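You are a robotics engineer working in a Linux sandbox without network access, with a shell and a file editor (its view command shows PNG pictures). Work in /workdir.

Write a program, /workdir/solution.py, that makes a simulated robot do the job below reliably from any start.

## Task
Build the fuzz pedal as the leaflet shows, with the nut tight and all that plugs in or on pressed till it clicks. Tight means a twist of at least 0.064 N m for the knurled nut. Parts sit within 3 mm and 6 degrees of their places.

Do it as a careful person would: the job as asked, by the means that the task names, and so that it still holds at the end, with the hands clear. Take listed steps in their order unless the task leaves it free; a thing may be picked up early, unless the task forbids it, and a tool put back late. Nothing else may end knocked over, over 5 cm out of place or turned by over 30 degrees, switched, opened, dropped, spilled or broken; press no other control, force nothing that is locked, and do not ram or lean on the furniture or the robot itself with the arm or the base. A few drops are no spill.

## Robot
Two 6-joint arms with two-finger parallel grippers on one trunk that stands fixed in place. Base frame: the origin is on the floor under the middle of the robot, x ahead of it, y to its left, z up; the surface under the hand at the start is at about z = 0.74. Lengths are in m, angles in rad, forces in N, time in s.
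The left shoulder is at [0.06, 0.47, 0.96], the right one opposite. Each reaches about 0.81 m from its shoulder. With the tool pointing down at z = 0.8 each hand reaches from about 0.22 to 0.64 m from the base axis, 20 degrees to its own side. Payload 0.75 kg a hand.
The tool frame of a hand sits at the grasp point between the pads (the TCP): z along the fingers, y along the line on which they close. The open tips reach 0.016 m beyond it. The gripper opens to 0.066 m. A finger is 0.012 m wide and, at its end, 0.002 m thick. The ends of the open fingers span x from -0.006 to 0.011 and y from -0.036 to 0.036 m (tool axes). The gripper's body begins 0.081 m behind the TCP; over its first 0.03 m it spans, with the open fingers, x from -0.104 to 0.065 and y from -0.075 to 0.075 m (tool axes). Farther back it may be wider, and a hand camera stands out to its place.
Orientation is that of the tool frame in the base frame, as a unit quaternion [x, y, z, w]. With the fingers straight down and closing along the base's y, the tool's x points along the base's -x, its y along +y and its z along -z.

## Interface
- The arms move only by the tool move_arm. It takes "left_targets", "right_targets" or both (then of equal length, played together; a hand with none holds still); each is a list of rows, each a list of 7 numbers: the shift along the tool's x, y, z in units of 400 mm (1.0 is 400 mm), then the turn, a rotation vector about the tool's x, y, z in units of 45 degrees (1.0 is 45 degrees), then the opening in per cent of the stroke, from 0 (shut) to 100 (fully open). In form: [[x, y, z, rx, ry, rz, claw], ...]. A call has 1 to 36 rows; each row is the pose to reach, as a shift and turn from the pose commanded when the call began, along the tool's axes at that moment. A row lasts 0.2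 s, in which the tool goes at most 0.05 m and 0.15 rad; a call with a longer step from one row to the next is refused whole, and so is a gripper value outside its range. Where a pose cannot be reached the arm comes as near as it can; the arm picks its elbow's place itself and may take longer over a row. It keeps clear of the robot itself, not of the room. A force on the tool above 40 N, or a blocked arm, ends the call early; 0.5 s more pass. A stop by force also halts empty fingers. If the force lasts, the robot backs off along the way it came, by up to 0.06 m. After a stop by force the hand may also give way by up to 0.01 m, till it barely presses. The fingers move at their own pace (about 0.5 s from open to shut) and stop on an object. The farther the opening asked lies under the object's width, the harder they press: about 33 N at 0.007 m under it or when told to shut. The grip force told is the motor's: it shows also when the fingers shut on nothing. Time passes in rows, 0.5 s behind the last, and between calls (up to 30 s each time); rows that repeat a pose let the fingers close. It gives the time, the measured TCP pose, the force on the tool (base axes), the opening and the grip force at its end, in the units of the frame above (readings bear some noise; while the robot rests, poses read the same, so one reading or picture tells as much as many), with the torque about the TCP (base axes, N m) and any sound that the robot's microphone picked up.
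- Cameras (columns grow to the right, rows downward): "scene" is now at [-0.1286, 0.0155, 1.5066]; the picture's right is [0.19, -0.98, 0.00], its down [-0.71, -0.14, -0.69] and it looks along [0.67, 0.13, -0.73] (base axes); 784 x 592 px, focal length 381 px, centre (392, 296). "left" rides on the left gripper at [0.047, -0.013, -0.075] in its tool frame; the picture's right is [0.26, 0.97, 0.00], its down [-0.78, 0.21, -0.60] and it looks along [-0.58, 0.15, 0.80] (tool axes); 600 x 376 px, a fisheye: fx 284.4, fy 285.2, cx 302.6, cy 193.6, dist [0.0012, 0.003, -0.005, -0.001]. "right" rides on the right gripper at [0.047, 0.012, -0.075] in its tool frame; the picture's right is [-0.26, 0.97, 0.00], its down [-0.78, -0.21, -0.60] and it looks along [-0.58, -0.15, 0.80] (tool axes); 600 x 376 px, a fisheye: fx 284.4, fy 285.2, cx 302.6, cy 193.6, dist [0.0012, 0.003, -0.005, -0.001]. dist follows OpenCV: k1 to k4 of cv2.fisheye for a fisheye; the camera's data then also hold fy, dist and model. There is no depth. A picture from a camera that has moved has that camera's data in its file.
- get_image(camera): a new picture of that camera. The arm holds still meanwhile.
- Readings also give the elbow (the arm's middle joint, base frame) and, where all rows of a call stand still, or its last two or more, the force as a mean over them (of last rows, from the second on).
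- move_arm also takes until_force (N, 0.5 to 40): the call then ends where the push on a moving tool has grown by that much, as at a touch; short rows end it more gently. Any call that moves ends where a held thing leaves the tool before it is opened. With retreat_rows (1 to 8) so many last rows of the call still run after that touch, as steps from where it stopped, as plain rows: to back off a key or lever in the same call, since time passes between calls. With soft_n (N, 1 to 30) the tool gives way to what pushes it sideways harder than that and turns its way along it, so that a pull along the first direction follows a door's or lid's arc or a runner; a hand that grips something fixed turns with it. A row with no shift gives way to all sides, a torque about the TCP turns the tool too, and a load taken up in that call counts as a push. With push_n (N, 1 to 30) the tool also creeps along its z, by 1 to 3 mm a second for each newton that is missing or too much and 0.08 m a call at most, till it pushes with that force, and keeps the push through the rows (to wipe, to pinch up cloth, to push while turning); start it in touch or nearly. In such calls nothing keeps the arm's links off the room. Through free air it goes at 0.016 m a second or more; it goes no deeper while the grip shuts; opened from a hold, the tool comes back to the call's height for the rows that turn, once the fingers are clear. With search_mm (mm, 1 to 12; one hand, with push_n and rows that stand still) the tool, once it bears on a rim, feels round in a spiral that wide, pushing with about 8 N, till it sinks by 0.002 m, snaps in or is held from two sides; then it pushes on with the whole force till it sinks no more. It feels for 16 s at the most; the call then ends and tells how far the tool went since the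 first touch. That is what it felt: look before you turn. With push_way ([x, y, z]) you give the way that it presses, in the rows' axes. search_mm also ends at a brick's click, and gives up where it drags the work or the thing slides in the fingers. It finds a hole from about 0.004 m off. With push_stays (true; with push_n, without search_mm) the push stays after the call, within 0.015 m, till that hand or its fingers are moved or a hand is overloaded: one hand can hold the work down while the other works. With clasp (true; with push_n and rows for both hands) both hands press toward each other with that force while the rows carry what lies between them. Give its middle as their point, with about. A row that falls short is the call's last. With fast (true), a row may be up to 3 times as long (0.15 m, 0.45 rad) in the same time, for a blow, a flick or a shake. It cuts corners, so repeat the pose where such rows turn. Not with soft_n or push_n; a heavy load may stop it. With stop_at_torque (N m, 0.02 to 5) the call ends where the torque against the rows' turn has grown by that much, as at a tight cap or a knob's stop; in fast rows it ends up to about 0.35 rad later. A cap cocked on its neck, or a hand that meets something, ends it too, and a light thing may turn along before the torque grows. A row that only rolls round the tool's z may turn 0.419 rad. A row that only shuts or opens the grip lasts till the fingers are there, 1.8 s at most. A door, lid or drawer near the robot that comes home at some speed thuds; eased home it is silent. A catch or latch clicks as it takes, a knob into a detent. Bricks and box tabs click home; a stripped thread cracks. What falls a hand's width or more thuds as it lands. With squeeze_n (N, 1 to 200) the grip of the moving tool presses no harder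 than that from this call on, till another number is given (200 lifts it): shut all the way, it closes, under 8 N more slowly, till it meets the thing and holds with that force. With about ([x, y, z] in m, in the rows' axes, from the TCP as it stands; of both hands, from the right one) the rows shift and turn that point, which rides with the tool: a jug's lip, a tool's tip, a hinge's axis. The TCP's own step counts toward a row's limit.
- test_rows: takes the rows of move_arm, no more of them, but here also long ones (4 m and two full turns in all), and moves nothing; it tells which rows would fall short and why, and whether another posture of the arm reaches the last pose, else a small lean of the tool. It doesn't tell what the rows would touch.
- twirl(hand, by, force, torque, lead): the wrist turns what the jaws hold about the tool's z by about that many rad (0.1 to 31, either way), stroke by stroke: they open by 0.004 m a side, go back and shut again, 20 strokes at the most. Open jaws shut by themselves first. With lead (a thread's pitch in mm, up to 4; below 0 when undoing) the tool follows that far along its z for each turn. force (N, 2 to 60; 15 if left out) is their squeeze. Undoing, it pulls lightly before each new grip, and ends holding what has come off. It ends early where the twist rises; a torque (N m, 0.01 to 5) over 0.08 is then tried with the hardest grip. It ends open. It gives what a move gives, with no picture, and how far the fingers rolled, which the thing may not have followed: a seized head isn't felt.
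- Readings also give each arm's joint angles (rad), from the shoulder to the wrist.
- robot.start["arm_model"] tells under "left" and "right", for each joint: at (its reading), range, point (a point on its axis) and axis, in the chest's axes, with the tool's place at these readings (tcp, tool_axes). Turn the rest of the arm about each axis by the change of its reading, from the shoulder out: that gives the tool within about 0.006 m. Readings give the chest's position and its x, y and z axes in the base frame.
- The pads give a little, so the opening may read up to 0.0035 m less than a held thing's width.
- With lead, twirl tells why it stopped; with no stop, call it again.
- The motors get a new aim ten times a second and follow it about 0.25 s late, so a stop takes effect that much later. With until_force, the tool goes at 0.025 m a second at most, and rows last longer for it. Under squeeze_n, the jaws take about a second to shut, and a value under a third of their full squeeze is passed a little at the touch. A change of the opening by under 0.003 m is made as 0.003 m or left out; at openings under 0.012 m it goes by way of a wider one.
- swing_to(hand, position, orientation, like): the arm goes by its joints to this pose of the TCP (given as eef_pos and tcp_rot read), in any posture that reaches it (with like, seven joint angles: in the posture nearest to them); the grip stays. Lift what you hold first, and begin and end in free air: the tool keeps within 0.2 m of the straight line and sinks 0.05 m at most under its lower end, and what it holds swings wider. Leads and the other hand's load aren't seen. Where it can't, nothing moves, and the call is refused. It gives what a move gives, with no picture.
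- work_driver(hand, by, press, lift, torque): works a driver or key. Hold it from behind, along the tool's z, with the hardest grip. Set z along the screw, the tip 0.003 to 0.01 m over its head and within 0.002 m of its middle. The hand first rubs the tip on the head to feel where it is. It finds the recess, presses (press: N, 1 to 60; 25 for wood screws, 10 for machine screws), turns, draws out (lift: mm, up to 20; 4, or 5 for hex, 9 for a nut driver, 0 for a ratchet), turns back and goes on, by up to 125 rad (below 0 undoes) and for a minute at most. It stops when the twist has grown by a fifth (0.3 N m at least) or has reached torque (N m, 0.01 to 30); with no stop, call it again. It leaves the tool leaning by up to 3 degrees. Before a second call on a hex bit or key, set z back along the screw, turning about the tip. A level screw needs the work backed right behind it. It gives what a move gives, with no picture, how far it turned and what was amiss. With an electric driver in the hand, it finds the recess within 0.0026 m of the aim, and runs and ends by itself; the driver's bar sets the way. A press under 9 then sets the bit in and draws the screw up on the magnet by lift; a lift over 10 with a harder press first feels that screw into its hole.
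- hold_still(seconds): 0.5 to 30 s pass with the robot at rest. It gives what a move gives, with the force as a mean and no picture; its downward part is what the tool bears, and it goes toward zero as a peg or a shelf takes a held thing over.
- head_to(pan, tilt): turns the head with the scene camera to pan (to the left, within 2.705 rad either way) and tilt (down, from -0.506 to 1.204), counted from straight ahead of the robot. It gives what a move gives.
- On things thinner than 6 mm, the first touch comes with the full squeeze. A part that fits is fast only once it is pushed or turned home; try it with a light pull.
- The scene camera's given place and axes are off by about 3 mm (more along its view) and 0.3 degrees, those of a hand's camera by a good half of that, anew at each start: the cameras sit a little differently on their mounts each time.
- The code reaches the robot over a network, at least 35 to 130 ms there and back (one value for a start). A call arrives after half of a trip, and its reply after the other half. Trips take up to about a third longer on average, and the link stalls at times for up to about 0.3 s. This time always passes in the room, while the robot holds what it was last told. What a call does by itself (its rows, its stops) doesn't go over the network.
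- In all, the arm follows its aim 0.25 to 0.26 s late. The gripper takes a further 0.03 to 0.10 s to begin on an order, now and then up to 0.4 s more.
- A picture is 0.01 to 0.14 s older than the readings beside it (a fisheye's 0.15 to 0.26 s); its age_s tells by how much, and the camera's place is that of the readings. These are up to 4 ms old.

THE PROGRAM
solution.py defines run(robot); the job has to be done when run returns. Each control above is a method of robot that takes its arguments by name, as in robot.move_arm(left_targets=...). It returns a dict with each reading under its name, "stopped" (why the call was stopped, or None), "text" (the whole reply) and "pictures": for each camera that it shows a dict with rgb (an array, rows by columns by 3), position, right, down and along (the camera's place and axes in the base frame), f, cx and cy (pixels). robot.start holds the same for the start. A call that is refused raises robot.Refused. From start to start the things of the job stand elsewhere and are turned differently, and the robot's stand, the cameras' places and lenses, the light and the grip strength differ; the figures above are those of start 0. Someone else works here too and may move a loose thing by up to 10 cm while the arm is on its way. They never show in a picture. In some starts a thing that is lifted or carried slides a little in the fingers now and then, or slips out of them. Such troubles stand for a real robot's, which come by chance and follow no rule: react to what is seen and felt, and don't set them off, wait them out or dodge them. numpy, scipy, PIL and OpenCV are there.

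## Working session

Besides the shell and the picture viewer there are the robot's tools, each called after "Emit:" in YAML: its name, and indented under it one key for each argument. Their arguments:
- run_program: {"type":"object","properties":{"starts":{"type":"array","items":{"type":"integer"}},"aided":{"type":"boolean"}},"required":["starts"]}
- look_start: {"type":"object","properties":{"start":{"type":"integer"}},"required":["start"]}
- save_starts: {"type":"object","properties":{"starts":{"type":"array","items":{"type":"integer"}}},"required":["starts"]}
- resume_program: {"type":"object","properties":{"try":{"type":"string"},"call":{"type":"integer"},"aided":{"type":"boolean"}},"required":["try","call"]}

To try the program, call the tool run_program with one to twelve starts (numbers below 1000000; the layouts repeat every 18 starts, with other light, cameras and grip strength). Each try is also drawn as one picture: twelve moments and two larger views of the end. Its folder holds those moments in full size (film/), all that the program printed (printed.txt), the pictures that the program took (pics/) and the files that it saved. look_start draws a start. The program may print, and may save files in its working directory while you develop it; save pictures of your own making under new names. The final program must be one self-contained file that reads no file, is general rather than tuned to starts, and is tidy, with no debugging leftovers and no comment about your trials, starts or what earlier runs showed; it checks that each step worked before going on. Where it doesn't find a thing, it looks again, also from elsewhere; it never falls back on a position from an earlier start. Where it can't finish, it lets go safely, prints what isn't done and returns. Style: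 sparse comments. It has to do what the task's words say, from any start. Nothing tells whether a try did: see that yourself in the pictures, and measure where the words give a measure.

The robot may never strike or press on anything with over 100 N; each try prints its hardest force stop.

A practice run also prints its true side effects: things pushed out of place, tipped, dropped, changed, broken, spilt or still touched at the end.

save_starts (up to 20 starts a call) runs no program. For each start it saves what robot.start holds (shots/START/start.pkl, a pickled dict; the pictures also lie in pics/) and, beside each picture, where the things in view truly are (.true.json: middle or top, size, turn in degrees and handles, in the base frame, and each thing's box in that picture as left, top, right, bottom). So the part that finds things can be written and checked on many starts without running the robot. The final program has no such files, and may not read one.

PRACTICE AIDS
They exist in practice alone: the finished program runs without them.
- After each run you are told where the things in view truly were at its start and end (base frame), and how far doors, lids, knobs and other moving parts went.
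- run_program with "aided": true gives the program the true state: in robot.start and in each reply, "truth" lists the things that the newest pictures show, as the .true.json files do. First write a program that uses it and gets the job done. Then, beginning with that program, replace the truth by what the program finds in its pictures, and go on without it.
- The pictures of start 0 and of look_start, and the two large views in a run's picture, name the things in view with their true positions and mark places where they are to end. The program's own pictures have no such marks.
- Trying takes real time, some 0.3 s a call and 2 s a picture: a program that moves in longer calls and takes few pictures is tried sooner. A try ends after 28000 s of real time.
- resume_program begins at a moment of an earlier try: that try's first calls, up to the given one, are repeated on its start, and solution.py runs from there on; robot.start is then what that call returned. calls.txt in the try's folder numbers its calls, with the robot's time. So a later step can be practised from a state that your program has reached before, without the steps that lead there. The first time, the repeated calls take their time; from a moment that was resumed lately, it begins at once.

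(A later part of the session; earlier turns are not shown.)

Emit:
run_program:
  starts: [216,217,218,219,220,221,222,223,224,225,226,227]

```text
start 216: the program ran to its end; ended at 1652 s after 983 calls; force stops 0; side effects: none; picture: runs/081_start216/film.png
truly, at the start (base frame, m): pedal base middle [0.441, 0.007, 0.75], turned -79.0 degrees; pedal cover middle [0.431, -0.1, 0.755], turned -86.0 degrees; switch washer middle [0.564, -0.158, 0.754], turned -86.0 degrees; circuit board middle [0.467, 0.1, 0.756], turned -98.0 degrees; pedal battery middle [0.597, 0.282, 0.748], turned -66.0 degrees; transistor middle [0.553, 0.138, 0.745], turned -74.0 degrees; transistor middle [0.325, 0.175, 0.745], turned 33.0 degrees; white jack socket middle [0.444, 0.162, 0.747], turned -116.0 degrees; black jack socket middle [0.609, 0.182, 0.747], turned -76.0 degrees; red potentiometer middle [0.49, 0.297, 0.748], turned 168.0 degrees; yellow potentiometer middle [0.601, 0.013, 0.748], turned -77.0 degrees; blue potentiometer middle [0.442, 0.202, 0.748], turned 172.0 degrees; foot switch middle [0.288, 0.092, 0.748], turned 58.0 degrees; knurled nut middle [0.436, -0.19, 0.744], turned -104.0 degrees; red knob middle [0.567, -0.034, 0.748], turned 116.0 degrees; yellow knob middle [0.386, -0.247, 0.748], turned 43.0 degrees
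truly, at the end (base frame, m): pedal base middle [0.338, 0.071, 0.75], turned 166.0 degrees; pedal cover middle [0.338, 0.071, 0.76], turned 166.0 degrees; switch washer middle [0.343, 0.093, 0.776], turned -44.0 degrees; knurled nut middle [0.343, 0.092, 0.782], turned -63.0 degrees; red knob middle [0.338, 0.015, 0.785], turned 166.0 degrees; yellow knob middle [0.312, 0.022, 0.785], turned 166.0 degrees; blue knob middle [0.33, 0.042, 0.785], turned 166.0 degrees; switch topper middle [0.343, 0.092, 0.797], turned -90.0 degrees; thumb nut middle [0.424, 0.652, 0.906], turned -90.0 degrees; black block middle [0.409, -0.413, 0.795], turned -90.0 degrees; red block middle [0.337, -0.485, 0.783], turned -86.0 degrees; teal block middle [0.409, -0.485, 0.77], turned -94.0 degrees; yellow block middle [0.337, -0.413, 0.758], turned -89.0 degrees; red block middle [0.481, -0.413, 0.783], turned -92.0 degrees; scrap tray middle [0.377, 0.492, 0.755], turned -90.0 degrees; guard cage middle [0.424, 0.72, 0.857], turned -90.0 degrees
Trouble with fitting the board: stopped in row 8 (left hand): the held thing left the tool; the commanded pose is now the measured one
Trouble with fitting the transistor 2: the transistor 2 does not go home
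Trouble with fitting the switch: the switch needs another grasp
Trouble with fitting the red knob: the red knob needs another grasp

start 217: the program ran to its end; ended at 1685 s after 958 calls; force stops 0; side effects: none; picture: runs/081_start217/film.png
truly, at the start (base frame, m): pedal base middle [0.369, -0.064, 0.75], turned -90.0 degrees; pedal cover middle [0.392, -0.198, 0.755], turned -90.0 degrees; switch washer middle [0.466, -0.275, 0.754], turned -110.0 degrees; circuit board middle [0.406, 0.058, 0.756], turned -73.0 degrees; pedal battery middle [0.333, 0.248, 0.748], turned -78.0 degrees; transistor middle [0.3, 0.181, 0.745], turned 29.0 degrees; transistor middle [0.249, -0.018, 0.745], turned -103.0 degrees; white jack socket middle [0.241, 0.078, 0.747], turned -86.0 degrees; black jack socket middle [0.499, -0.073, 0.747], turned 12.0 degrees; red potentiometer middle [0.431, 0.159, 0.748], turned 116.0 degrees; yellow potentiometer middle [0.572, 0.145, 0.748], turned 90.0 degrees; blue potentiometer middle [0.475, 0.24, 0.748], turned 72.0 degrees; foot switch middle [0.54, -0.125, 0.748], turned -112.0 degrees; knurled nut middle [0.529, 0.062, 0.744], turned 125.0 degrees; red knob middle [0.404, -0.264, 0.748], turned -80.0 degrees; yellow knob middle [0.557, -0.187, 0.748], turned 92.0 degrees
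truly, at the end (base frame, m): pedal base middle [0.366, -0.063, 0.75], turned -91.0 degrees; pedal cover middle [0.367, -0.062, 0.76], turned -91.0 degrees; switch washer middle [0.344, -0.062, 0.776], turned -30.0 degrees; black jack socket middle [0.372, -0.079, 0.764], turned -92.0 degrees; red potentiometer middle [0.421, -0.051, 0.773], turned -2.0 degrees; yellow potentiometer middle [0.42, -0.078, 0.773], turned -92.0 degrees; blue potentiometer middle [0.396, -0.064, 0.773], turned -2.0 degrees; foot switch middle [0.344, -0.062, 0.777], turned 178.0 degrees; knurled nut middle [0.344, -0.062, 0.782], turned 156.0 degrees; red knob middle [0.421, -0.051, 0.785], turned -91.0 degrees; yellow knob middle [0.42, -0.078, 0.785], turned -91.0 degrees; blue knob middle [0.396, -0.064, 0.785], turned -90.0 degrees; switch topper middle [0.344, -0.062, 0.797], turned -62.0 degrees; thumb nut middle [0.374, 0.552, 0.906], turned -90.0 degrees; guard cage middle [0.374, 0.62, 0.857], turned -90.0 degrees; thumb nut middle [0.374, 0.688, 0.906], turned -90.0 degrees
Trouble with fitting the yellow pot: the yellow pot does not go home

start 218: the program ran to its end; ended at 1552 s after 949 calls; force stops 0; side effects: none; picture: runs/081_start218/film.png
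truly, at the start (base frame, m): pedal base middle [0.41, 0.088, 0.75], turned -97.0 degrees; pedal cover middle [0.442, 0.002, 0.755], turned -90.0 degrees; switch washer middle [0.517, -0.076, 0.754], turned -85.0 degrees; circuit board middle [0.442, 0.218, 0.756], turned -90.0 degrees; pedal battery middle [0.295, 0.263, 0.748], turned 41.0 degrees; white jack socket middle [0.523, 0.165, 0.747], turned 28.0 degrees; black jack socket middle [0.562, 0.289, 0.747], turned 143.0 degrees; red potentiometer middle [0.53, 0.107, 0.748], turned 93.0 degrees; yellow potentiometer middle [0.333, 0.191, 0.748], turned -122.0 degrees; blue potentiometer middle [0.575, 0.236, 0.748], turned 140.0 degrees; foot switch middle [0.273, 0.123, 0.748], turned -126.0 degrees; knurled nut middle [0.572, 0.168, 0.744], turned 102.0 degrees; red knob middle [0.399, -0.09, 0.748], turned -148.0 degrees; yellow knob middle [0.584, -0.048, 0.748], turned 79.0 degrees; blue knob middle [0.358, -0.141, 0.748], turned -2.0 degrees; switch topper middle [0.608, 0.121, 0.746], turned 32.0 degrees
truly, at the end (base frame, m): pedal base middle [0.321, 0.053, 0.75], turned -21.0 degrees; pedal cover middle [0.321, 0.053, 0.76], turned -21.0 degrees; switch washer middle [0.313, 0.033, 0.776], turned -22.0 degrees; red potentiometer middle [0.328, 0.109, 0.773], turned -111.0 degrees; knurled nut middle [0.313, 0.033, 0.782], turned 29.0 degrees; red knob middle [0.328, 0.109, 0.785], turned -22.0 degrees; yellow knob middle [0.353, 0.099, 0.785], turned -21.0 degrees; blue knob middle [0.332, 0.081, 0.785], turned -22.0 degrees; switch topper middle [0.313, 0.033, 0.797], turned 42.0 degrees; red block middle [0.337, -0.385, 0.783], turned -86.0 degrees; teal block middle [0.409, -0.385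, 0.77], turned -94.0 degrees; black block middle [0.409, -0.313, 0.795], turned -90.0 degrees; diffuser board middle [0.454, -0.54, 0.762], turned -90.0 degrees; thumb nut middle [0.424, 0.752, 0.906], turned -90.0 degrees; blown valve middle [0.517, 0.571, 0.786], turned -90.0 degrees; scrap tray middle [0.377, 0.592, 0.755], turned -90.0 degrees
Trouble with fitting the black jack: the black jack does not go home
Trouble with tightening the nut: stopped in row 11 (left hand): the held thing left the tool; the commanded pose is now the measured one
Trouble with fitting the yellow knob: the yellow knob is not where it was

start 219: the program ran to its end; ended at 1392 s after 846 calls; force stops 0; side effects: none; picture: runs/081_start219/film.png
truly, at the start (base frame, m): pedal base middle [0.354, -0.371, 0.75], turned -85.0 degrees; pedal cover middle [0.442, -0.117, 0.755], turned 133.0 degrees; switch washer middle [0.566, -0.172, 0.754], turned -71.0 degrees; circuit board middle [0.505, 0.053, 0.756], turned -94.0 degrees; pedal battery middle [0.392, 0.145, 0.748], turned 130.0 degrees; transistor middle [0.587, 0.006, 0.745], turned 156.0 degrees; transistor middle [0.34, -0.127, 0.745], turned 99.0 degrees; white jack socket middle [0.363, 0.044, 0.747], turned 169.0 degrees; black jack socket middle [0.385, 0.232, 0.747], turned 30.0 degrees; red potentiometer middle [0.468, 0.168, 0.748], turned -31.0 degrees; yellow potentiometer middle [0.292, 0.158, 0.748], turned -163.0 degrees; blue potentiometer middle [0.292, -0.12, 0.748], turned -71.0 degrees; foot switch middle [0.53, 0.183, 0.748], turned 77.0 degrees; knurled nut middle [0.532, -0.354, 0.744], turned 118.0 degrees; red knob middle [0.464, -0.351, 0.748], turned -158.0 degrees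; yellow knob middle [0.53, -0.259, 0.748], turned -102.0 degrees
truly, at the end (base frame, m): pedal base middle [0.31, 0.059, 0.75], turned 178.0 degrees; pedal cover middle [0.31, 0.059, 0.76], turned 178.0 degrees; switch washer middle [0.311, 0.081, 0.776], turned -2.0 degrees; red potentiometer middle [0.321, 0.004, 0.773], turned 88.0 degrees; yellow potentiometer middle [0.294, 0.005, 0.773], turned 88.0 degrees; blue potentiometer middle [0.309, 0.029, 0.773], turned 88.0 degrees; knurled nut middle [0.31, 0.081, 0.782], turned -117.0 degrees; red knob middle [0.321, 0.004, 0.785], turned 178.0 degrees; yellow knob middle [0.294, 0.005, 0.785], turned 176.0 degrees; blue knob middle [0.309, 0.029, 0.785], turned 177.0 degrees; switch topper middle [0.31, 0.081, 0.797], turned -64.0 degrees; thumb nut middle [0.424, 0.552, 0.906], turned -90.0 degrees; guard cage middle [0.424, 0.62, 0.857], turned -90.0 degrees; thumb nut middle [0.424, 0.688, 0.906], turned -90.0 degrees; valve shield middle [0.424, 0.62, 0.838], turned -90.0 degrees; black block middle [0.409, -0.513, 0.795], turned -90.0 degrees

start 220: the program ran to its end; ended at 1789 s after 1006 calls; force stops 0; side effects: none; picture: runs/081_start220/film.png
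truly, at the start (base frame, m): pedal base middle [0.444, -0.066, 0.75], turned -94.0 degrees; pedal cover middle [0.417, -0.171, 0.755], turned -89.0 degrees; switch washer middle [0.54, -0.268, 0.754], turned -100.0 degrees; circuit board middle [0.462, 0.056, 0.756], turned -85.0 degrees; pedal battery middle [0.605, -0.071, 0.748], turned 92.0 degrees; transistor middle [0.592, 0.132, 0.745], turned -162.0 degrees; white jack socket middle [0.267, 0.071, 0.747], turned -168.0 degrees; black jack socket middle [0.459, 0.243, 0.747], turned 159.0 degrees; red potentiometer middle [0.297, -0.09, 0.748], turned 66.0 degrees; yellow potentiometer middle [0.493, 0.128, 0.748], turned -91.0 degrees; blue potentiometer middle [0.352, 0.189, 0.748], turned 126.0 degrees; foot switch middle [0.599, -0.142, 0.748], turned 2.0 degrees; knurled nut middle [0.296, -0.203, 0.744], turned 69.0 degrees; red knob middle [0.385, -0.284, 0.748], turned -82.0 degrees; yellow knob middle [0.433, -0.271, 0.748], turned -145.0 degrees; blue knob middle [0.333, -0.274, 0.748], turned 135.0 degrees
truly, at the end (base frame, m): pedal base middle [0.335, -0.024, 0.75], turned -149.0 degrees; pedal cover middle [0.335, -0.024, 0.76], turned -149.0 degrees; switch washer middle [0.323, -0.006, 0.776], turned 93.0 degrees; circuit board middle [0.343, -0.037, 0.757], turned -148.0 degrees; pedal battery middle [0.307, 0.023, 0.757], turned -148.0 degrees; red potentiometer middle [0.375, -0.062, 0.773], turned 121.0 degrees; yellow potentiometer middle [0.352, -0.077, 0.773], turned -148.0 degrees; knurled nut middle [0.323, -0.005, 0.782], turned -78.0 degrees; red knob middle [0.375, -0.062, 0.785], turned -151.0 degrees; yellow knob middle [0.352, -0.077, 0.785], turned -151.0 degrees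; blue knob middle [0.351, -0.049, 0.785], turned -149.0 degrees; switch topper middle [0.323, -0.005, 0.797], turned -4.0 degrees; thumb nut middle [0.424, 0.552, 0.906], turned -90.0 degrees; guard cage middle [0.424, 0.62, 0.857], turned -90.0 degrees; thumb nut middle [0.424, 0.688, 0.906], turned -90.0 degrees; valve shield middle [0.424, 0.62, 0.838], turned -90.0 degrees
Trouble with fitting the transistor 1: the transistor 1 is not where it was
Trouble with fitting the red pot: the red pot needs another grasp
Trouble with fitting the red pot: the red pot is not in the fingers
Trouble with tightening the nut: stopped in row 7 (right hand): the held thing left the tool; the commanded pose is now the measured one

start 221: the program ran to its end; ended at 1508 s after 918 calls; force stops 0; side effects: none; picture: runs/081_start221/film.png
truly, at the start (base frame, m): pedal base middle [0.379, 0.014, 0.75], turned -96.0 degrees; pedal cover middle [0.445, -0.077, 0.755], turned -91.0 degrees; switch washer middle [0.438, -0.179, 0.754], turned -89.0 degrees; circuit board middle [0.545, 0.091, 0.756], turned -67.0 degrees; pedal battery middle [0.426, 0.26, 0.748], turned 15.0 degrees; transistor middle [0.322, 0.18, 0.745], turned -62.0 degrees; white jack socket middle [0.379, 0.161, 0.747], turned -46.0 degrees; black jack socket middle [0.539, 0.163, 0.747], turned -26.0 degrees; red potentiometer middle [0.346, -0.068, 0.748], turned -90.0 degrees; yellow potentiometer middle [0.269, 0.165, 0.748], turned -26.0 degrees; blue potentiometer middle [0.455, 0.367, 0.748], turned -1.0 degrees; foot switch middle [0.416, 0.153, 0.748], turned 92.0 degrees; knurled nut middle [0.574, -0.144, 0.744], turned -28.0 degrees; red knob middle [0.548,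 0.02, 0.748], turned -177.0 degrees; yellow knob middle [0.381, -0.144, 0.748], turned 34.0 degrees; blue knob middle [0.321, -0.223, 0.748], turned -123.0 degrees
truly, at the end (base frame, m): pedal base middle [0.35, 0.078, 0.75], turned -137.0 degrees; pedal cover middle [0.35, 0.078, 0.76], turned -137.0 degrees; switch washer middle [0.335, 0.094, 0.776], turned 13.0 degrees; knurled nut middle [0.335, 0.094, 0.782], turned 18.0 degrees; red knob middle [0.397, 0.048, 0.785], turned -138.0 degrees; yellow knob middle [0.377, 0.03, 0.785], turned -138.0 degrees; blue knob middle [0.371, 0.056, 0.785], turned -136.0 degrees; switch topper middle [0.335, 0.094, 0.797], turned -161.0 degrees; thumb nut middle [0.424, 0.652, 0.906], turned -90.0 degrees; red block middle [0.337, -0.485, 0.783], turned -86.0 degrees; black block middle [0.409, -0.413, 0.795], turned -90.0 degrees; teal block middle [0.409, -0.485, 0.77], turned -94.0 degrees; yellow block middle [0.337, -0.413, 0.758], turned -89.0 degrees; red block middle [0.481, -0.413, 0.783], turned -92.0 degrees; scrap tray middle [0.377, 0.492, 0.755], turned -90.0 degrees; blown valve middle [0.517, 0.471, 0.786], turned -90.0 degrees
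Trouble with fitting the cover: the cover is not in the fingers

start 222: the program ran to its end; ended at 1727 s after 1022 calls; force stops 0; side effects: none; picture: runs/081_start222/film.png
truly, at the start (base frame, m): pedal base middle [0.636, -0.188, 0.75], turned -180.0 degrees; pedal cover middle [0.579, -0.025, 0.755], turned -84.0 degrees; switch washer middle [0.554, -0.27, 0.754], turned -65.0 degrees; circuit board middle [0.529, 0.101, 0.756], turned -93.0 degrees; pedal battery middle [0.439, -0.08, 0.748], turned -71.0 degrees; transistor middle [0.44, 0.075, 0.745], turned -123.0 degrees; transistor middle [0.384, 0.252, 0.745], turned 56.0 degrees; white jack socket middle [0.437, 0.025, 0.747], turned 33.0 degrees; black jack socket middle [0.35, 0.031, 0.747], turned 53.0 degrees; red potentiometer middle [0.64, 0.053, 0.748], turned -13.0 degrees; yellow potentiometer middle [0.315, 0.199, 0.748], turned 81.0 degrees; blue potentiometer middle [0.35, 0.137, 0.748], turned 101.0 degrees; foot switch middle [0.575, 0.234, 0.748], turned -30.0 degrees; knurled nut middle [0.59, -0.328, 0.744], turned -137.0 degrees; red knob middle [0.373, -0.267, 0.748], turned -121.0 degrees; yellow knob middle [0.391, -0.214, 0.748], turned -141.0 degrees
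truly, at the end (base frame, m): pedal base middle [0.371, 0.106, 0.75], turned -153.0 degrees; pedal cover middle [0.371, 0.106, 0.76], turned -153.0 degrees; switch washer middle [0.361, 0.125, 0.776], turned 44.0 degrees; knurled nut middle [0.361, 0.125, 0.782], turned 162.0 degrees; red knob middle [0.408, 0.064, 0.785], turned -152.0 degrees; yellow knob middle [0.384, 0.052, 0.785], turned -153.0 degrees; blue knob middle [0.385, 0.079, 0.785], turned -155.0 degrees; switch topper middle [0.361, 0.125, 0.797], turned -136.0 degrees; thumb nut middle [0.474, 0.602, 0.906], turned -90.0 degrees; black block middle [0.459, -0.463, 0.795], turned -90.0 degrees; red block middle [0.387, -0.535, 0.783], turned -86.0 degrees; guard cage middle [0.474, 0.67, 0.857], turned -90.0 degrees; yellow block middle [0.387, -0.463, 0.758], turned -89.0 degrees; teal block middle [0.459, -0.535, 0.77], turned -94.0 degrees; valve shield middle [0.474, 0.67, 0.838], turned -90.0 degrees; scrap tray middle [0.427, 0.442, 0.755], turned -90.0 degrees
Trouble with fitting the cover: the cover sits badly in the fingers
Trouble with fitting the cover: stopped in row 3 (left hand): the held thing left the tool; the commanded pose is now the measured one

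start 223: the program ran to its end; ended at 1742 s after 986 calls; force stops 0; side effects: none; picture: runs/081_start223/film.png
truly, at the start (base frame, m): pedal base middle [0.527, -0.155, 0.75], turned 91.0 degrees; pedal cover middle [0.357, -0.318, 0.755], turned -174.0 degrees; switch washer middle [0.602, -0.27, 0.754], turned -125.0 degrees; circuit board middle [0.478, -0.051, 0.756], turned -60.0 degrees; pedal battery middle [0.557, 0.059, 0.748], turned -82.0 degrees; transistor middle [0.616, -0.014, 0.745], turned 66.0 degrees; transistor middle [0.305, 0.074, 0.745], turned 136.0 degrees; white jack socket middle [0.381, -0.15, 0.747], turned -171.0 degrees; black jack socket middle [0.379, 0.108, 0.747], turned 40.0 degrees; red potentiometer middle [0.582, -0.072, 0.748], turned 47.0 degrees; yellow potentiometer middle [0.376, -0.023, 0.748], turned -106.0 degrees; blue potentiometer middle [0.686, 0.151, 0.748], turned -22.0 degrees; foot switch middle [0.535, 0.134, 0.748], turned -146.0 degrees; knurled nut middle [0.463, -0.336, 0.744], turned -46.0 degrees; red knob middle [0.427, -0.285, 0.748], turned 125.0 degrees; yellow knob middle [0.434, -0.382, 0.748], turned -13.0 degrees
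truly, at the end (base frame, m): pedal base middle [0.32, -0.049, 0.75], turned 179.0 degrees; pedal cover middle [0.32, -0.05, 0.76], turned 179.0 degrees; switch washer middle [0.32, -0.028, 0.776], turned -31.0 degrees; circuit board middle [0.32, -0.065, 0.757], turned 179.0 degrees; pedal battery middle [0.321, 0.005, 0.757], turned 179.0 degrees; transistor middle [0.302, -0.027, 0.763], turned 90.0 degrees; transistor middle [0.339, -0.028, 0.763], turned 87.0 degrees; white jack socket middle [0.336, -0.056, 0.764], turned 179.0 degrees; red potentiometer middle [0.332, -0.104, 0.773], turned 89.0 degrees; yellow potentiometer middle [0.305, -0.103, 0.773], turned -91.0 degrees; blue potentiometer middle [0.319, -0.079, 0.773], turned 89.0 degrees; foot switch middle [0.32, -0.027, 0.777], turned 179.0 degrees; knurled nut middle [0.32, -0.027, 0.782], turned -75.0 degrees; red knob middle [0.332, -0.104, 0.785], turned 179.0 degrees; yellow knob middle [0.305, -0.103, 0.785], turned -180.0 degrees; blue knob middle [0.319, -0.079, 0.785], turned -180.0 degrees
Trouble with fitting the black jack: a pose was out of reach
Trouble with fitting the cover: the cover is not where it was

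start 224: the program ran to its end; ended at 1512 s after 872 calls; force stops 0; side effects: none; picture: runs/081_start224/film.png
truly, at the start (base frame, m): pedal base middle [0.429, -0.166, 0.75], turned 93.0 degrees; pedal cover middle [0.458, -0.442, 0.755], turned 81.0 degrees; switch washer middle [0.525, -0.248, 0.754], turned -68.0 degrees; circuit board middle [0.391, -0.085, 0.756], turned -92.0 degrees; pedal battery middle [0.294, 0.145, 0.748], turned 37.0 degrees; transistor middle [0.487, 0.118, 0.745], turned -163.0 degrees; transistor middle [0.373, 0.033, 0.745], turned 119.0 degrees; white jack socket middle [0.421, 0.156, 0.747], turned 137.0 degrees; black jack socket middle [0.253, 0.056, 0.747], turned -95.0 degrees; red potentiometer middle [0.376, 0.123, 0.748], turned 81.0 degrees; yellow potentiometer middle [0.479, -0.009, 0.748], turned 22.0 degrees; blue potentiometer middle [0.543, -0.132, 0.748], turned -129.0 degrees; foot switch middle [0.431, 0.045, 0.748], turned 96.0 degrees; knurled nut middle [0.369, -0.36, 0.744], turned 112.0 degrees; red knob middle [0.392, -0.312, 0.748], turned 56.0 degrees; yellow knob middle [0.606, -0.41, 0.748], turned 111.0 degrees
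truly, at the end (base frame, m): pedal base middle [0.304, 0.03, 0.75], turned -3.0 degrees; pedal cover middle [0.304, 0.03, 0.76], turned -3.0 degrees; switch washer middle [0.303, 0.008, 0.776], turned -33.0 degrees; red potentiometer middle [0.294, 0.085, 0.773], turned -93.0 degrees; yellow potentiometer middle [0.321, 0.083, 0.773], turned -93.0 degrees; blue potentiometer middle [0.306, 0.06, 0.773], turned -93.0 degrees; knurled nut middle [0.303, 0.008, 0.782], turned -146.0 degrees; red knob middle [0.294, 0.085, 0.785], turned -3.0 degrees; yellow knob middle [0.321, 0.083, 0.785], turned -2.0 degrees; blue knob middle [0.306, 0.06, 0.785], turned -3.0 degrees; switch topper middle [0.303, 0.008, 0.797], turned -118.0 degrees; thumb nut middle [0.374, 0.502, 0.906], turned -90.0 degrees; guard cage middle [0.374, 0.57, 0.857], turned -90.0 degrees; valve shield middle [0.374, 0.57, 0.838], turned -90.0 degrees; black block middle [0.359, -0.563, 0.795], turned -90.0 degrees; valve amplifier middle [0.412, 0.57, 0.826], turned -90.0 degrees

start 225: the program ran to its end; ended at 1601 s after 923 calls; force stops 0; side effects: none; picture: runs/081_start225/film.png
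truly, at the start (base frame, m): pedal base middle [0.439, -0.051, 0.75], turned -20.0 degrees; pedal cover middle [0.312, -0.186, 0.755], turned 13.0 degrees; switch washer middle [0.531, -0.216, 0.754], turned -108.0 degrees; circuit board middle [0.473, 0.121, 0.756], turned -108.0 degrees; pedal battery middle [0.513, 0.208, 0.748], turned -96.0 degrees; transistor middle [0.325, 0.168, 0.745], turned -15.0 degrees; transistor middle [0.323, 0.057, 0.745], turned -142.0 degrees; white jack socket middle [0.297, 0.269, 0.747], turned 59.0 degrees; black jack socket middle [0.478, 0.282, 0.747], turned 77.0 degrees; red potentiometer middle [0.58, -0.113, 0.748], turned 82.0 degrees; yellow potentiometer middle [0.391, 0.202, 0.748], turned 154.0 degrees; blue potentiometer middle [0.443, 0.357, 0.748], turned -85.0 degrees; foot switch middle [0.567, 0.066, 0.748], turned -128.0 degrees; knurled nut middle [0.522, -0.05, 0.744], turned 97.0 degrees; red knob middle [0.399, -0.173, 0.748], turned 110.0 degrees; yellow knob middle [0.394, -0.243, 0.748], turned -1.0 degrees
truly, at the end (base frame, m): pedal base middle [0.37, -0.068, 0.75], turned 69.0 degrees; pedal cover middle [0.37, -0.068, 0.76], turned 69.0 degrees; switch washer middle [0.391, -0.076, 0.776], turned 100.0 degrees; pedal battery middle [0.421, -0.087, 0.757], turned 69.0 degrees; white jack socket middle [0.359, -0.081, 0.764], turned 69.0 degrees; foot switch middle [0.39, -0.076, 0.777], turned -110.0 degrees; knurled nut middle [0.39, -0.076, 0.782], turned 140.0 degrees; red knob middle [0.315, -0.062, 0.785], turned 67.0 degrees; yellow knob middle [0.324, -0.036, 0.785], turned 70.0 degrees; blue knob middle [0.342, -0.058, 0.785], turned 68.0 degrees; switch topper middle [0.39,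 -0.076, 0.797], turned -78.0 degrees; thumb nut middle [0.424, 0.652, 0.906], turned -90.0 degrees; black block middle [0.409, -0.413, 0.795], turned -90.0 degrees; red block middle [0.337, -0.485, 0.783], turned -86.0 degrees; teal block middle [0.409, -0.485, 0.77], turned -94.0 degrees; red block middle [0.481, -0.413, 0.783], turned -92.0 degrees
Trouble with fitting the black jack: the black jack is not where it was

start 226: the program ran to its end; ended at 1882 s after 1047 calls; force stops 0; side effects: none; picture: runs/081_start226/film.png
truly, at the start (base frame, m): pedal base middle [0.392, -0.04, 0.75], turned -90.0 degrees; pedal cover middle [0.351, -0.206, 0.755], turned -176.0 degrees; switch washer middle [0.434, -0.156, 0.754], turned -111.0 degrees; circuit board middle [0.423, 0.036, 0.756], turned -86.0 degrees; pedal battery middle [0.427, 0.113, 0.748], turned 63.0 degrees; transistor middle [0.405, 0.175, 0.745], turned 64.0 degrees; transistor middle [0.306, 0.049, 0.745], turned -13.0 degrees; white jack socket middle [0.561, -0.074, 0.747], turned 174.0 degrees; black jack socket middle [0.531, 0.113, 0.747], turned 71.0 degrees; red potentiometer middle [0.27, 0.141, 0.748], turned 105.0 degrees; yellow potentiometer middle [0.504, -0.102, 0.748], turned -27.0 degrees; blue potentiometer middle [0.36, 0.183, 0.748], turned 95.0 degrees; foot switch middle [0.556, 0.259, 0.748], turned -46.0 degrees; knurled nut middle [0.58, -0.234, 0.744], turned 133.0 degrees; red knob middle [0.277, -0.063, 0.748], turned -2.0 degrees; yellow knob middle [0.507, -0.17, 0.748], turned -77.0 degrees
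truly, at the end (base frame, m): pedal base middle [0.347, -0.027, 0.75], turned -127.0 degrees; pedal cover middle [0.347, -0.028, 0.76], turned -127.0 degrees; switch washer middle [0.329, -0.014, 0.776], turned -96.0 degrees; circuit board middle [0.359, -0.037, 0.757], turned -127.0 degrees; pedal battery middle [0.303, 0.005, 0.757], turned -127.0 degrees; transistor middle [0.34, 0.001, 0.763], turned -130.0 degrees; transistor middle [0.318, -0.029, 0.763], turned 143.0 degrees; white jack socket middle [0.361, -0.018, 0.764], turned -127.0 degrees; black jack socket middle [0.342, -0.044, 0.764], turned -127.0 degrees; red potentiometer middle [0.398, -0.049, 0.773], turned -37.0 degrees; yellow potentiometer middle [0.382, -0.07, 0.773], turned -36.0 degrees; blue potentiometer middle [0.371, -0.045, 0.773], turned -36.0 degrees; foot switch middle [0.329, -0.014, 0.777], turned -127.0 degrees; knurled nut middle [0.329, -0.014, 0.782], turned 94.0 degrees; red knob middle [0.398, -0.049, 0.785], turned -128.0 degrees; yellow knob middle [0.382, -0.07, 0.785], turned -127.0 degrees
Trouble with fitting the black jack: the black jack is not in the fingers

start 227: the program ran to its end; ended at 1726 s after 995 calls; force stops 0; side effects: none; picture: runs/081_start227/film.png
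truly, at the start (base frame, m): pedal base middle [0.444, 0.069, 0.75], turned 65.0 degrees; pedal cover middle [0.49, -0.043, 0.755], turned -92.0 degrees; switch washer middle [0.654, -0.074, 0.754], turned -96.0 degrees; circuit board middle [0.49, 0.185, 0.756], turned -94.0 degrees; pedal battery middle [0.359, -0.046, 0.748], turned -26.0 degrees; transistor middle [0.354, 0.279, 0.745], turned -67.0 degrees; transistor middle [0.536, 0.271, 0.745], turned -79.0 degrees; white jack socket middle [0.588, 0.248, 0.747], turned -34.0 degrees; black jack socket middle [0.648, 0.264, 0.747], turned -84.0 degrees; red potentiometer middle [0.603, 0.141, 0.748], turned 67.0 degrees; yellow potentiometer middle [0.569, 0.336, 0.748], turned 158.0 degrees; blue potentiometer middle [0.372, 0.232, 0.748], turned -127.0 degrees; foot switch middle [0.318, 0.184, 0.748], turned -169.0 degrees; knurled nut middle [0.645, 0.051, 0.744], turned -124.0 degrees; red knob middle [0.623, -0.235, 0.748], turned -59.0 degrees; yellow knob middle [0.596, -0.003, 0.748], turned -65.0 degrees
truly, at the end (base frame, m): pedal base middle [0.398, 0.084, 0.75], turned 86.0 degrees; pedal cover middle [0.399, 0.084, 0.76], turned 86.0 degrees; switch washer middle [0.42, 0.082, 0.776], turned -96.0 degrees; white jack socket middle [0.391, 0.068, 0.764], turned 86.0 degrees; red potentiometer middle [0.344, 0.074, 0.773], turned -5.0 degrees; knurled nut middle [0.42, 0.082, 0.782], turned 162.0 degrees; red knob middle [0.344, 0.074, 0.785], turned 84.0 degrees; yellow knob middle [0.345, 0.101, 0.785], turned 86.0 degrees; blue knob middle [0.368, 0.086, 0.785], turned 87.0 degrees; switch topper middle [0.42, 0.082, 0.797], turned -88.0 degrees; red block middle [0.387, -0.435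, 0.783], turned -86.0 degrees; thumb nut middle [0.474, 0.702, 0.906], turned -90.0 degrees; black block middle [0.459, -0.363, 0.795], turned -90.0 degrees; teal block middle [0.459, -0.435, 0.77], turned -94.0 degrees; yellow block middle [0.387, -0.363, 0.758], turned -89.0 degrees; scrap tray middle [0.427, 0.542, 0.755], turned -90.0 degrees
Trouble with tightening the nut: stopped in row 7 (left hand): the held thing left the tool; the commanded pose is now the measured one
```

```bash
cd /workdir; ls runs/081_start223 runs/081_start223/film; ls runs/081_start223/pics | tail -5; tail -4 runs/081_start223/calls.txt | cut -c1-300; grep -c -i "snap" runs/081_start223/calls.txt
```

```text
runs/081_start223:
calls.txt
film
film.png
pics
printed.txt
solution.py

runs/081_start223/film:
00_0s.png
01_41s.png
02_95s.png
03_182s.png
04_287s.png
05_398s.png
06_620s.png
07_853s.png
08_1054s.png
09_1237s.png
10_1522s.png
11_1742s.png
982_right.png
990_right.json
990_right.png
992_right.json
992_right.png
983 1735.7 s get_image
984 1737.0 s move_arm
985 1738.0 s move_arm
986 1742.3 s move_arm
0
```

View /workdir/runs/081_start223/film.png

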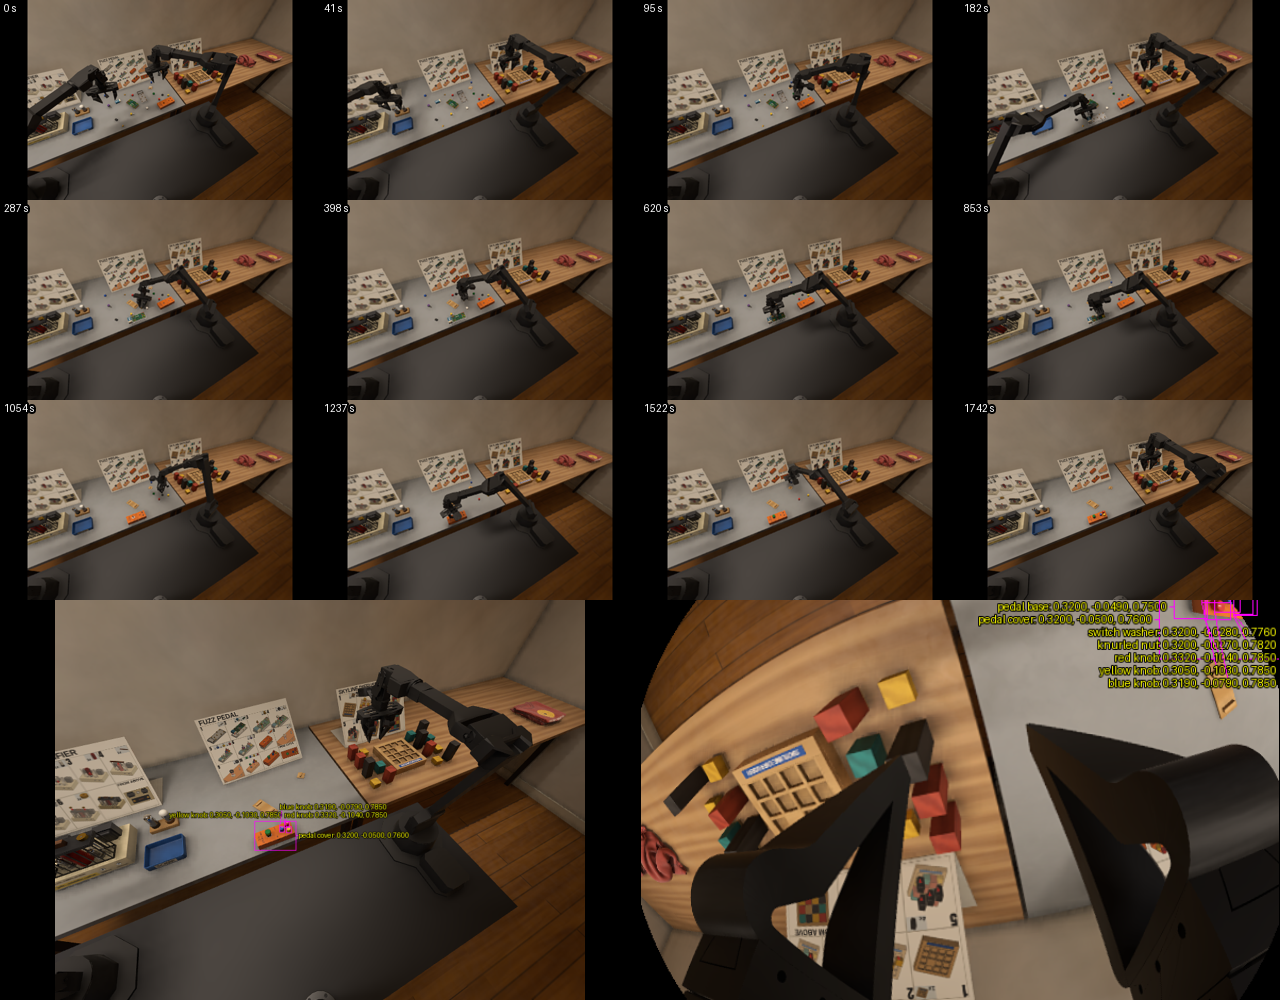

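View /workdir/runs/081_start226/film.png

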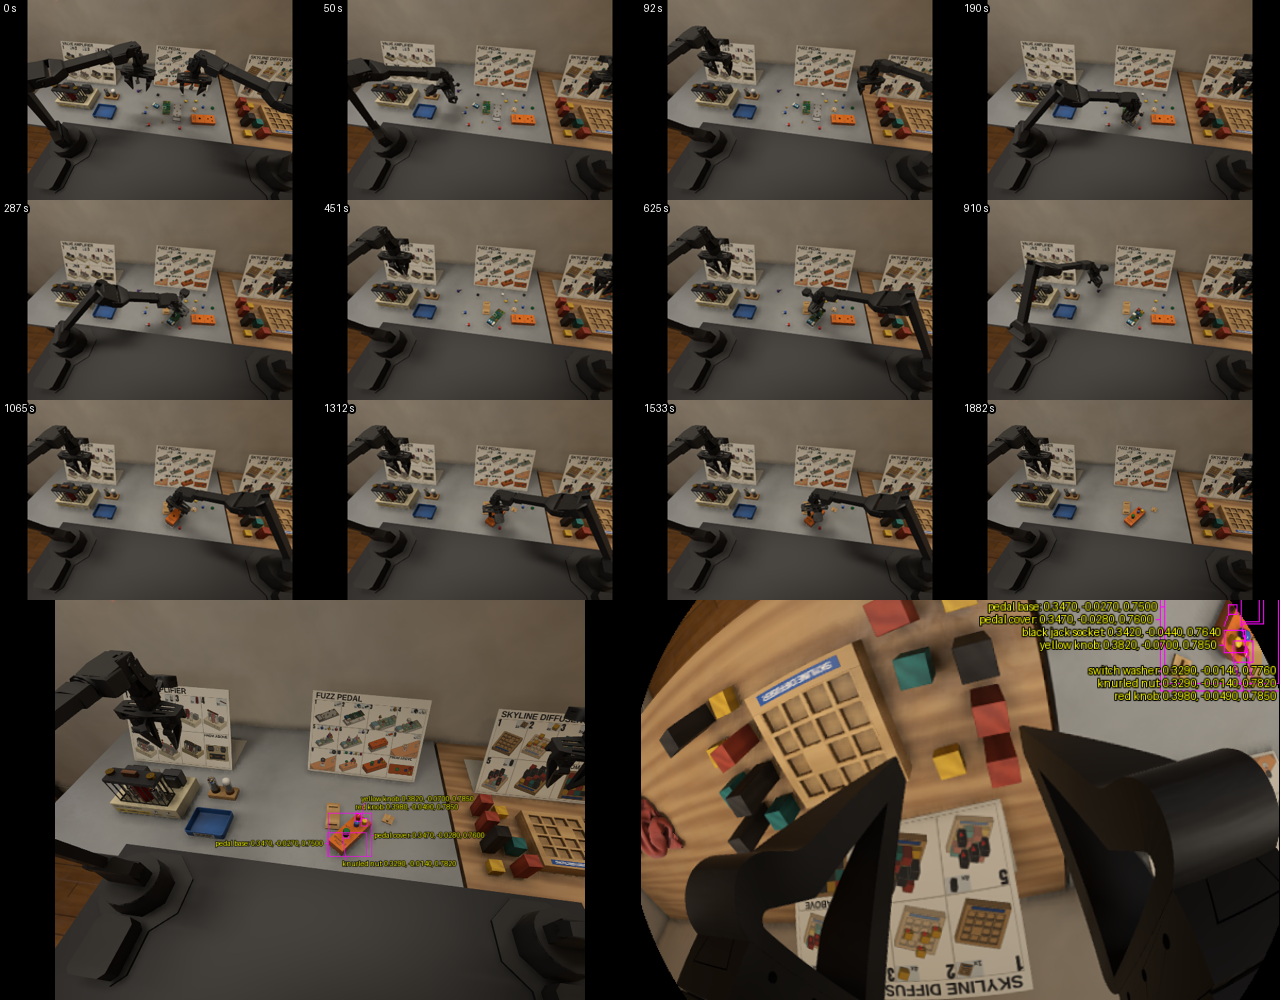

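```bash
cd /workdir && cat > dev/ends.py <<'EOF'
import glob, sys, cv2, numpy as np, os
tiles = []
for d in sorted(glob.glob(f'runs/{sys.argv[1]}_start*')):
    pics = sorted(glob.glob(d + '/pics/*.png'), key=lambda p: int(os.path.basename(p).split('_')[0]))
    im = cv2.imread(pics[-3])[0:376, 80:520].copy()
    cv2.putText(im, d[-3:], (5, 20), 0, 0.7, (0, 255, 255), 2)
    tiles.append(im)
tiles += [tiles[0] * 0] * (12 - len(tiles))
cv2.imwrite('pics/ends.png', np.vstack([np.hstack(tiles[i:i + 4]) for i in range(0, 12, 4)]))
EOF
python3 dev/ends.py 081; cat runs/081_start*/printed.txt | grep -v "^Trouble" | head
```

```text
(no output)
```

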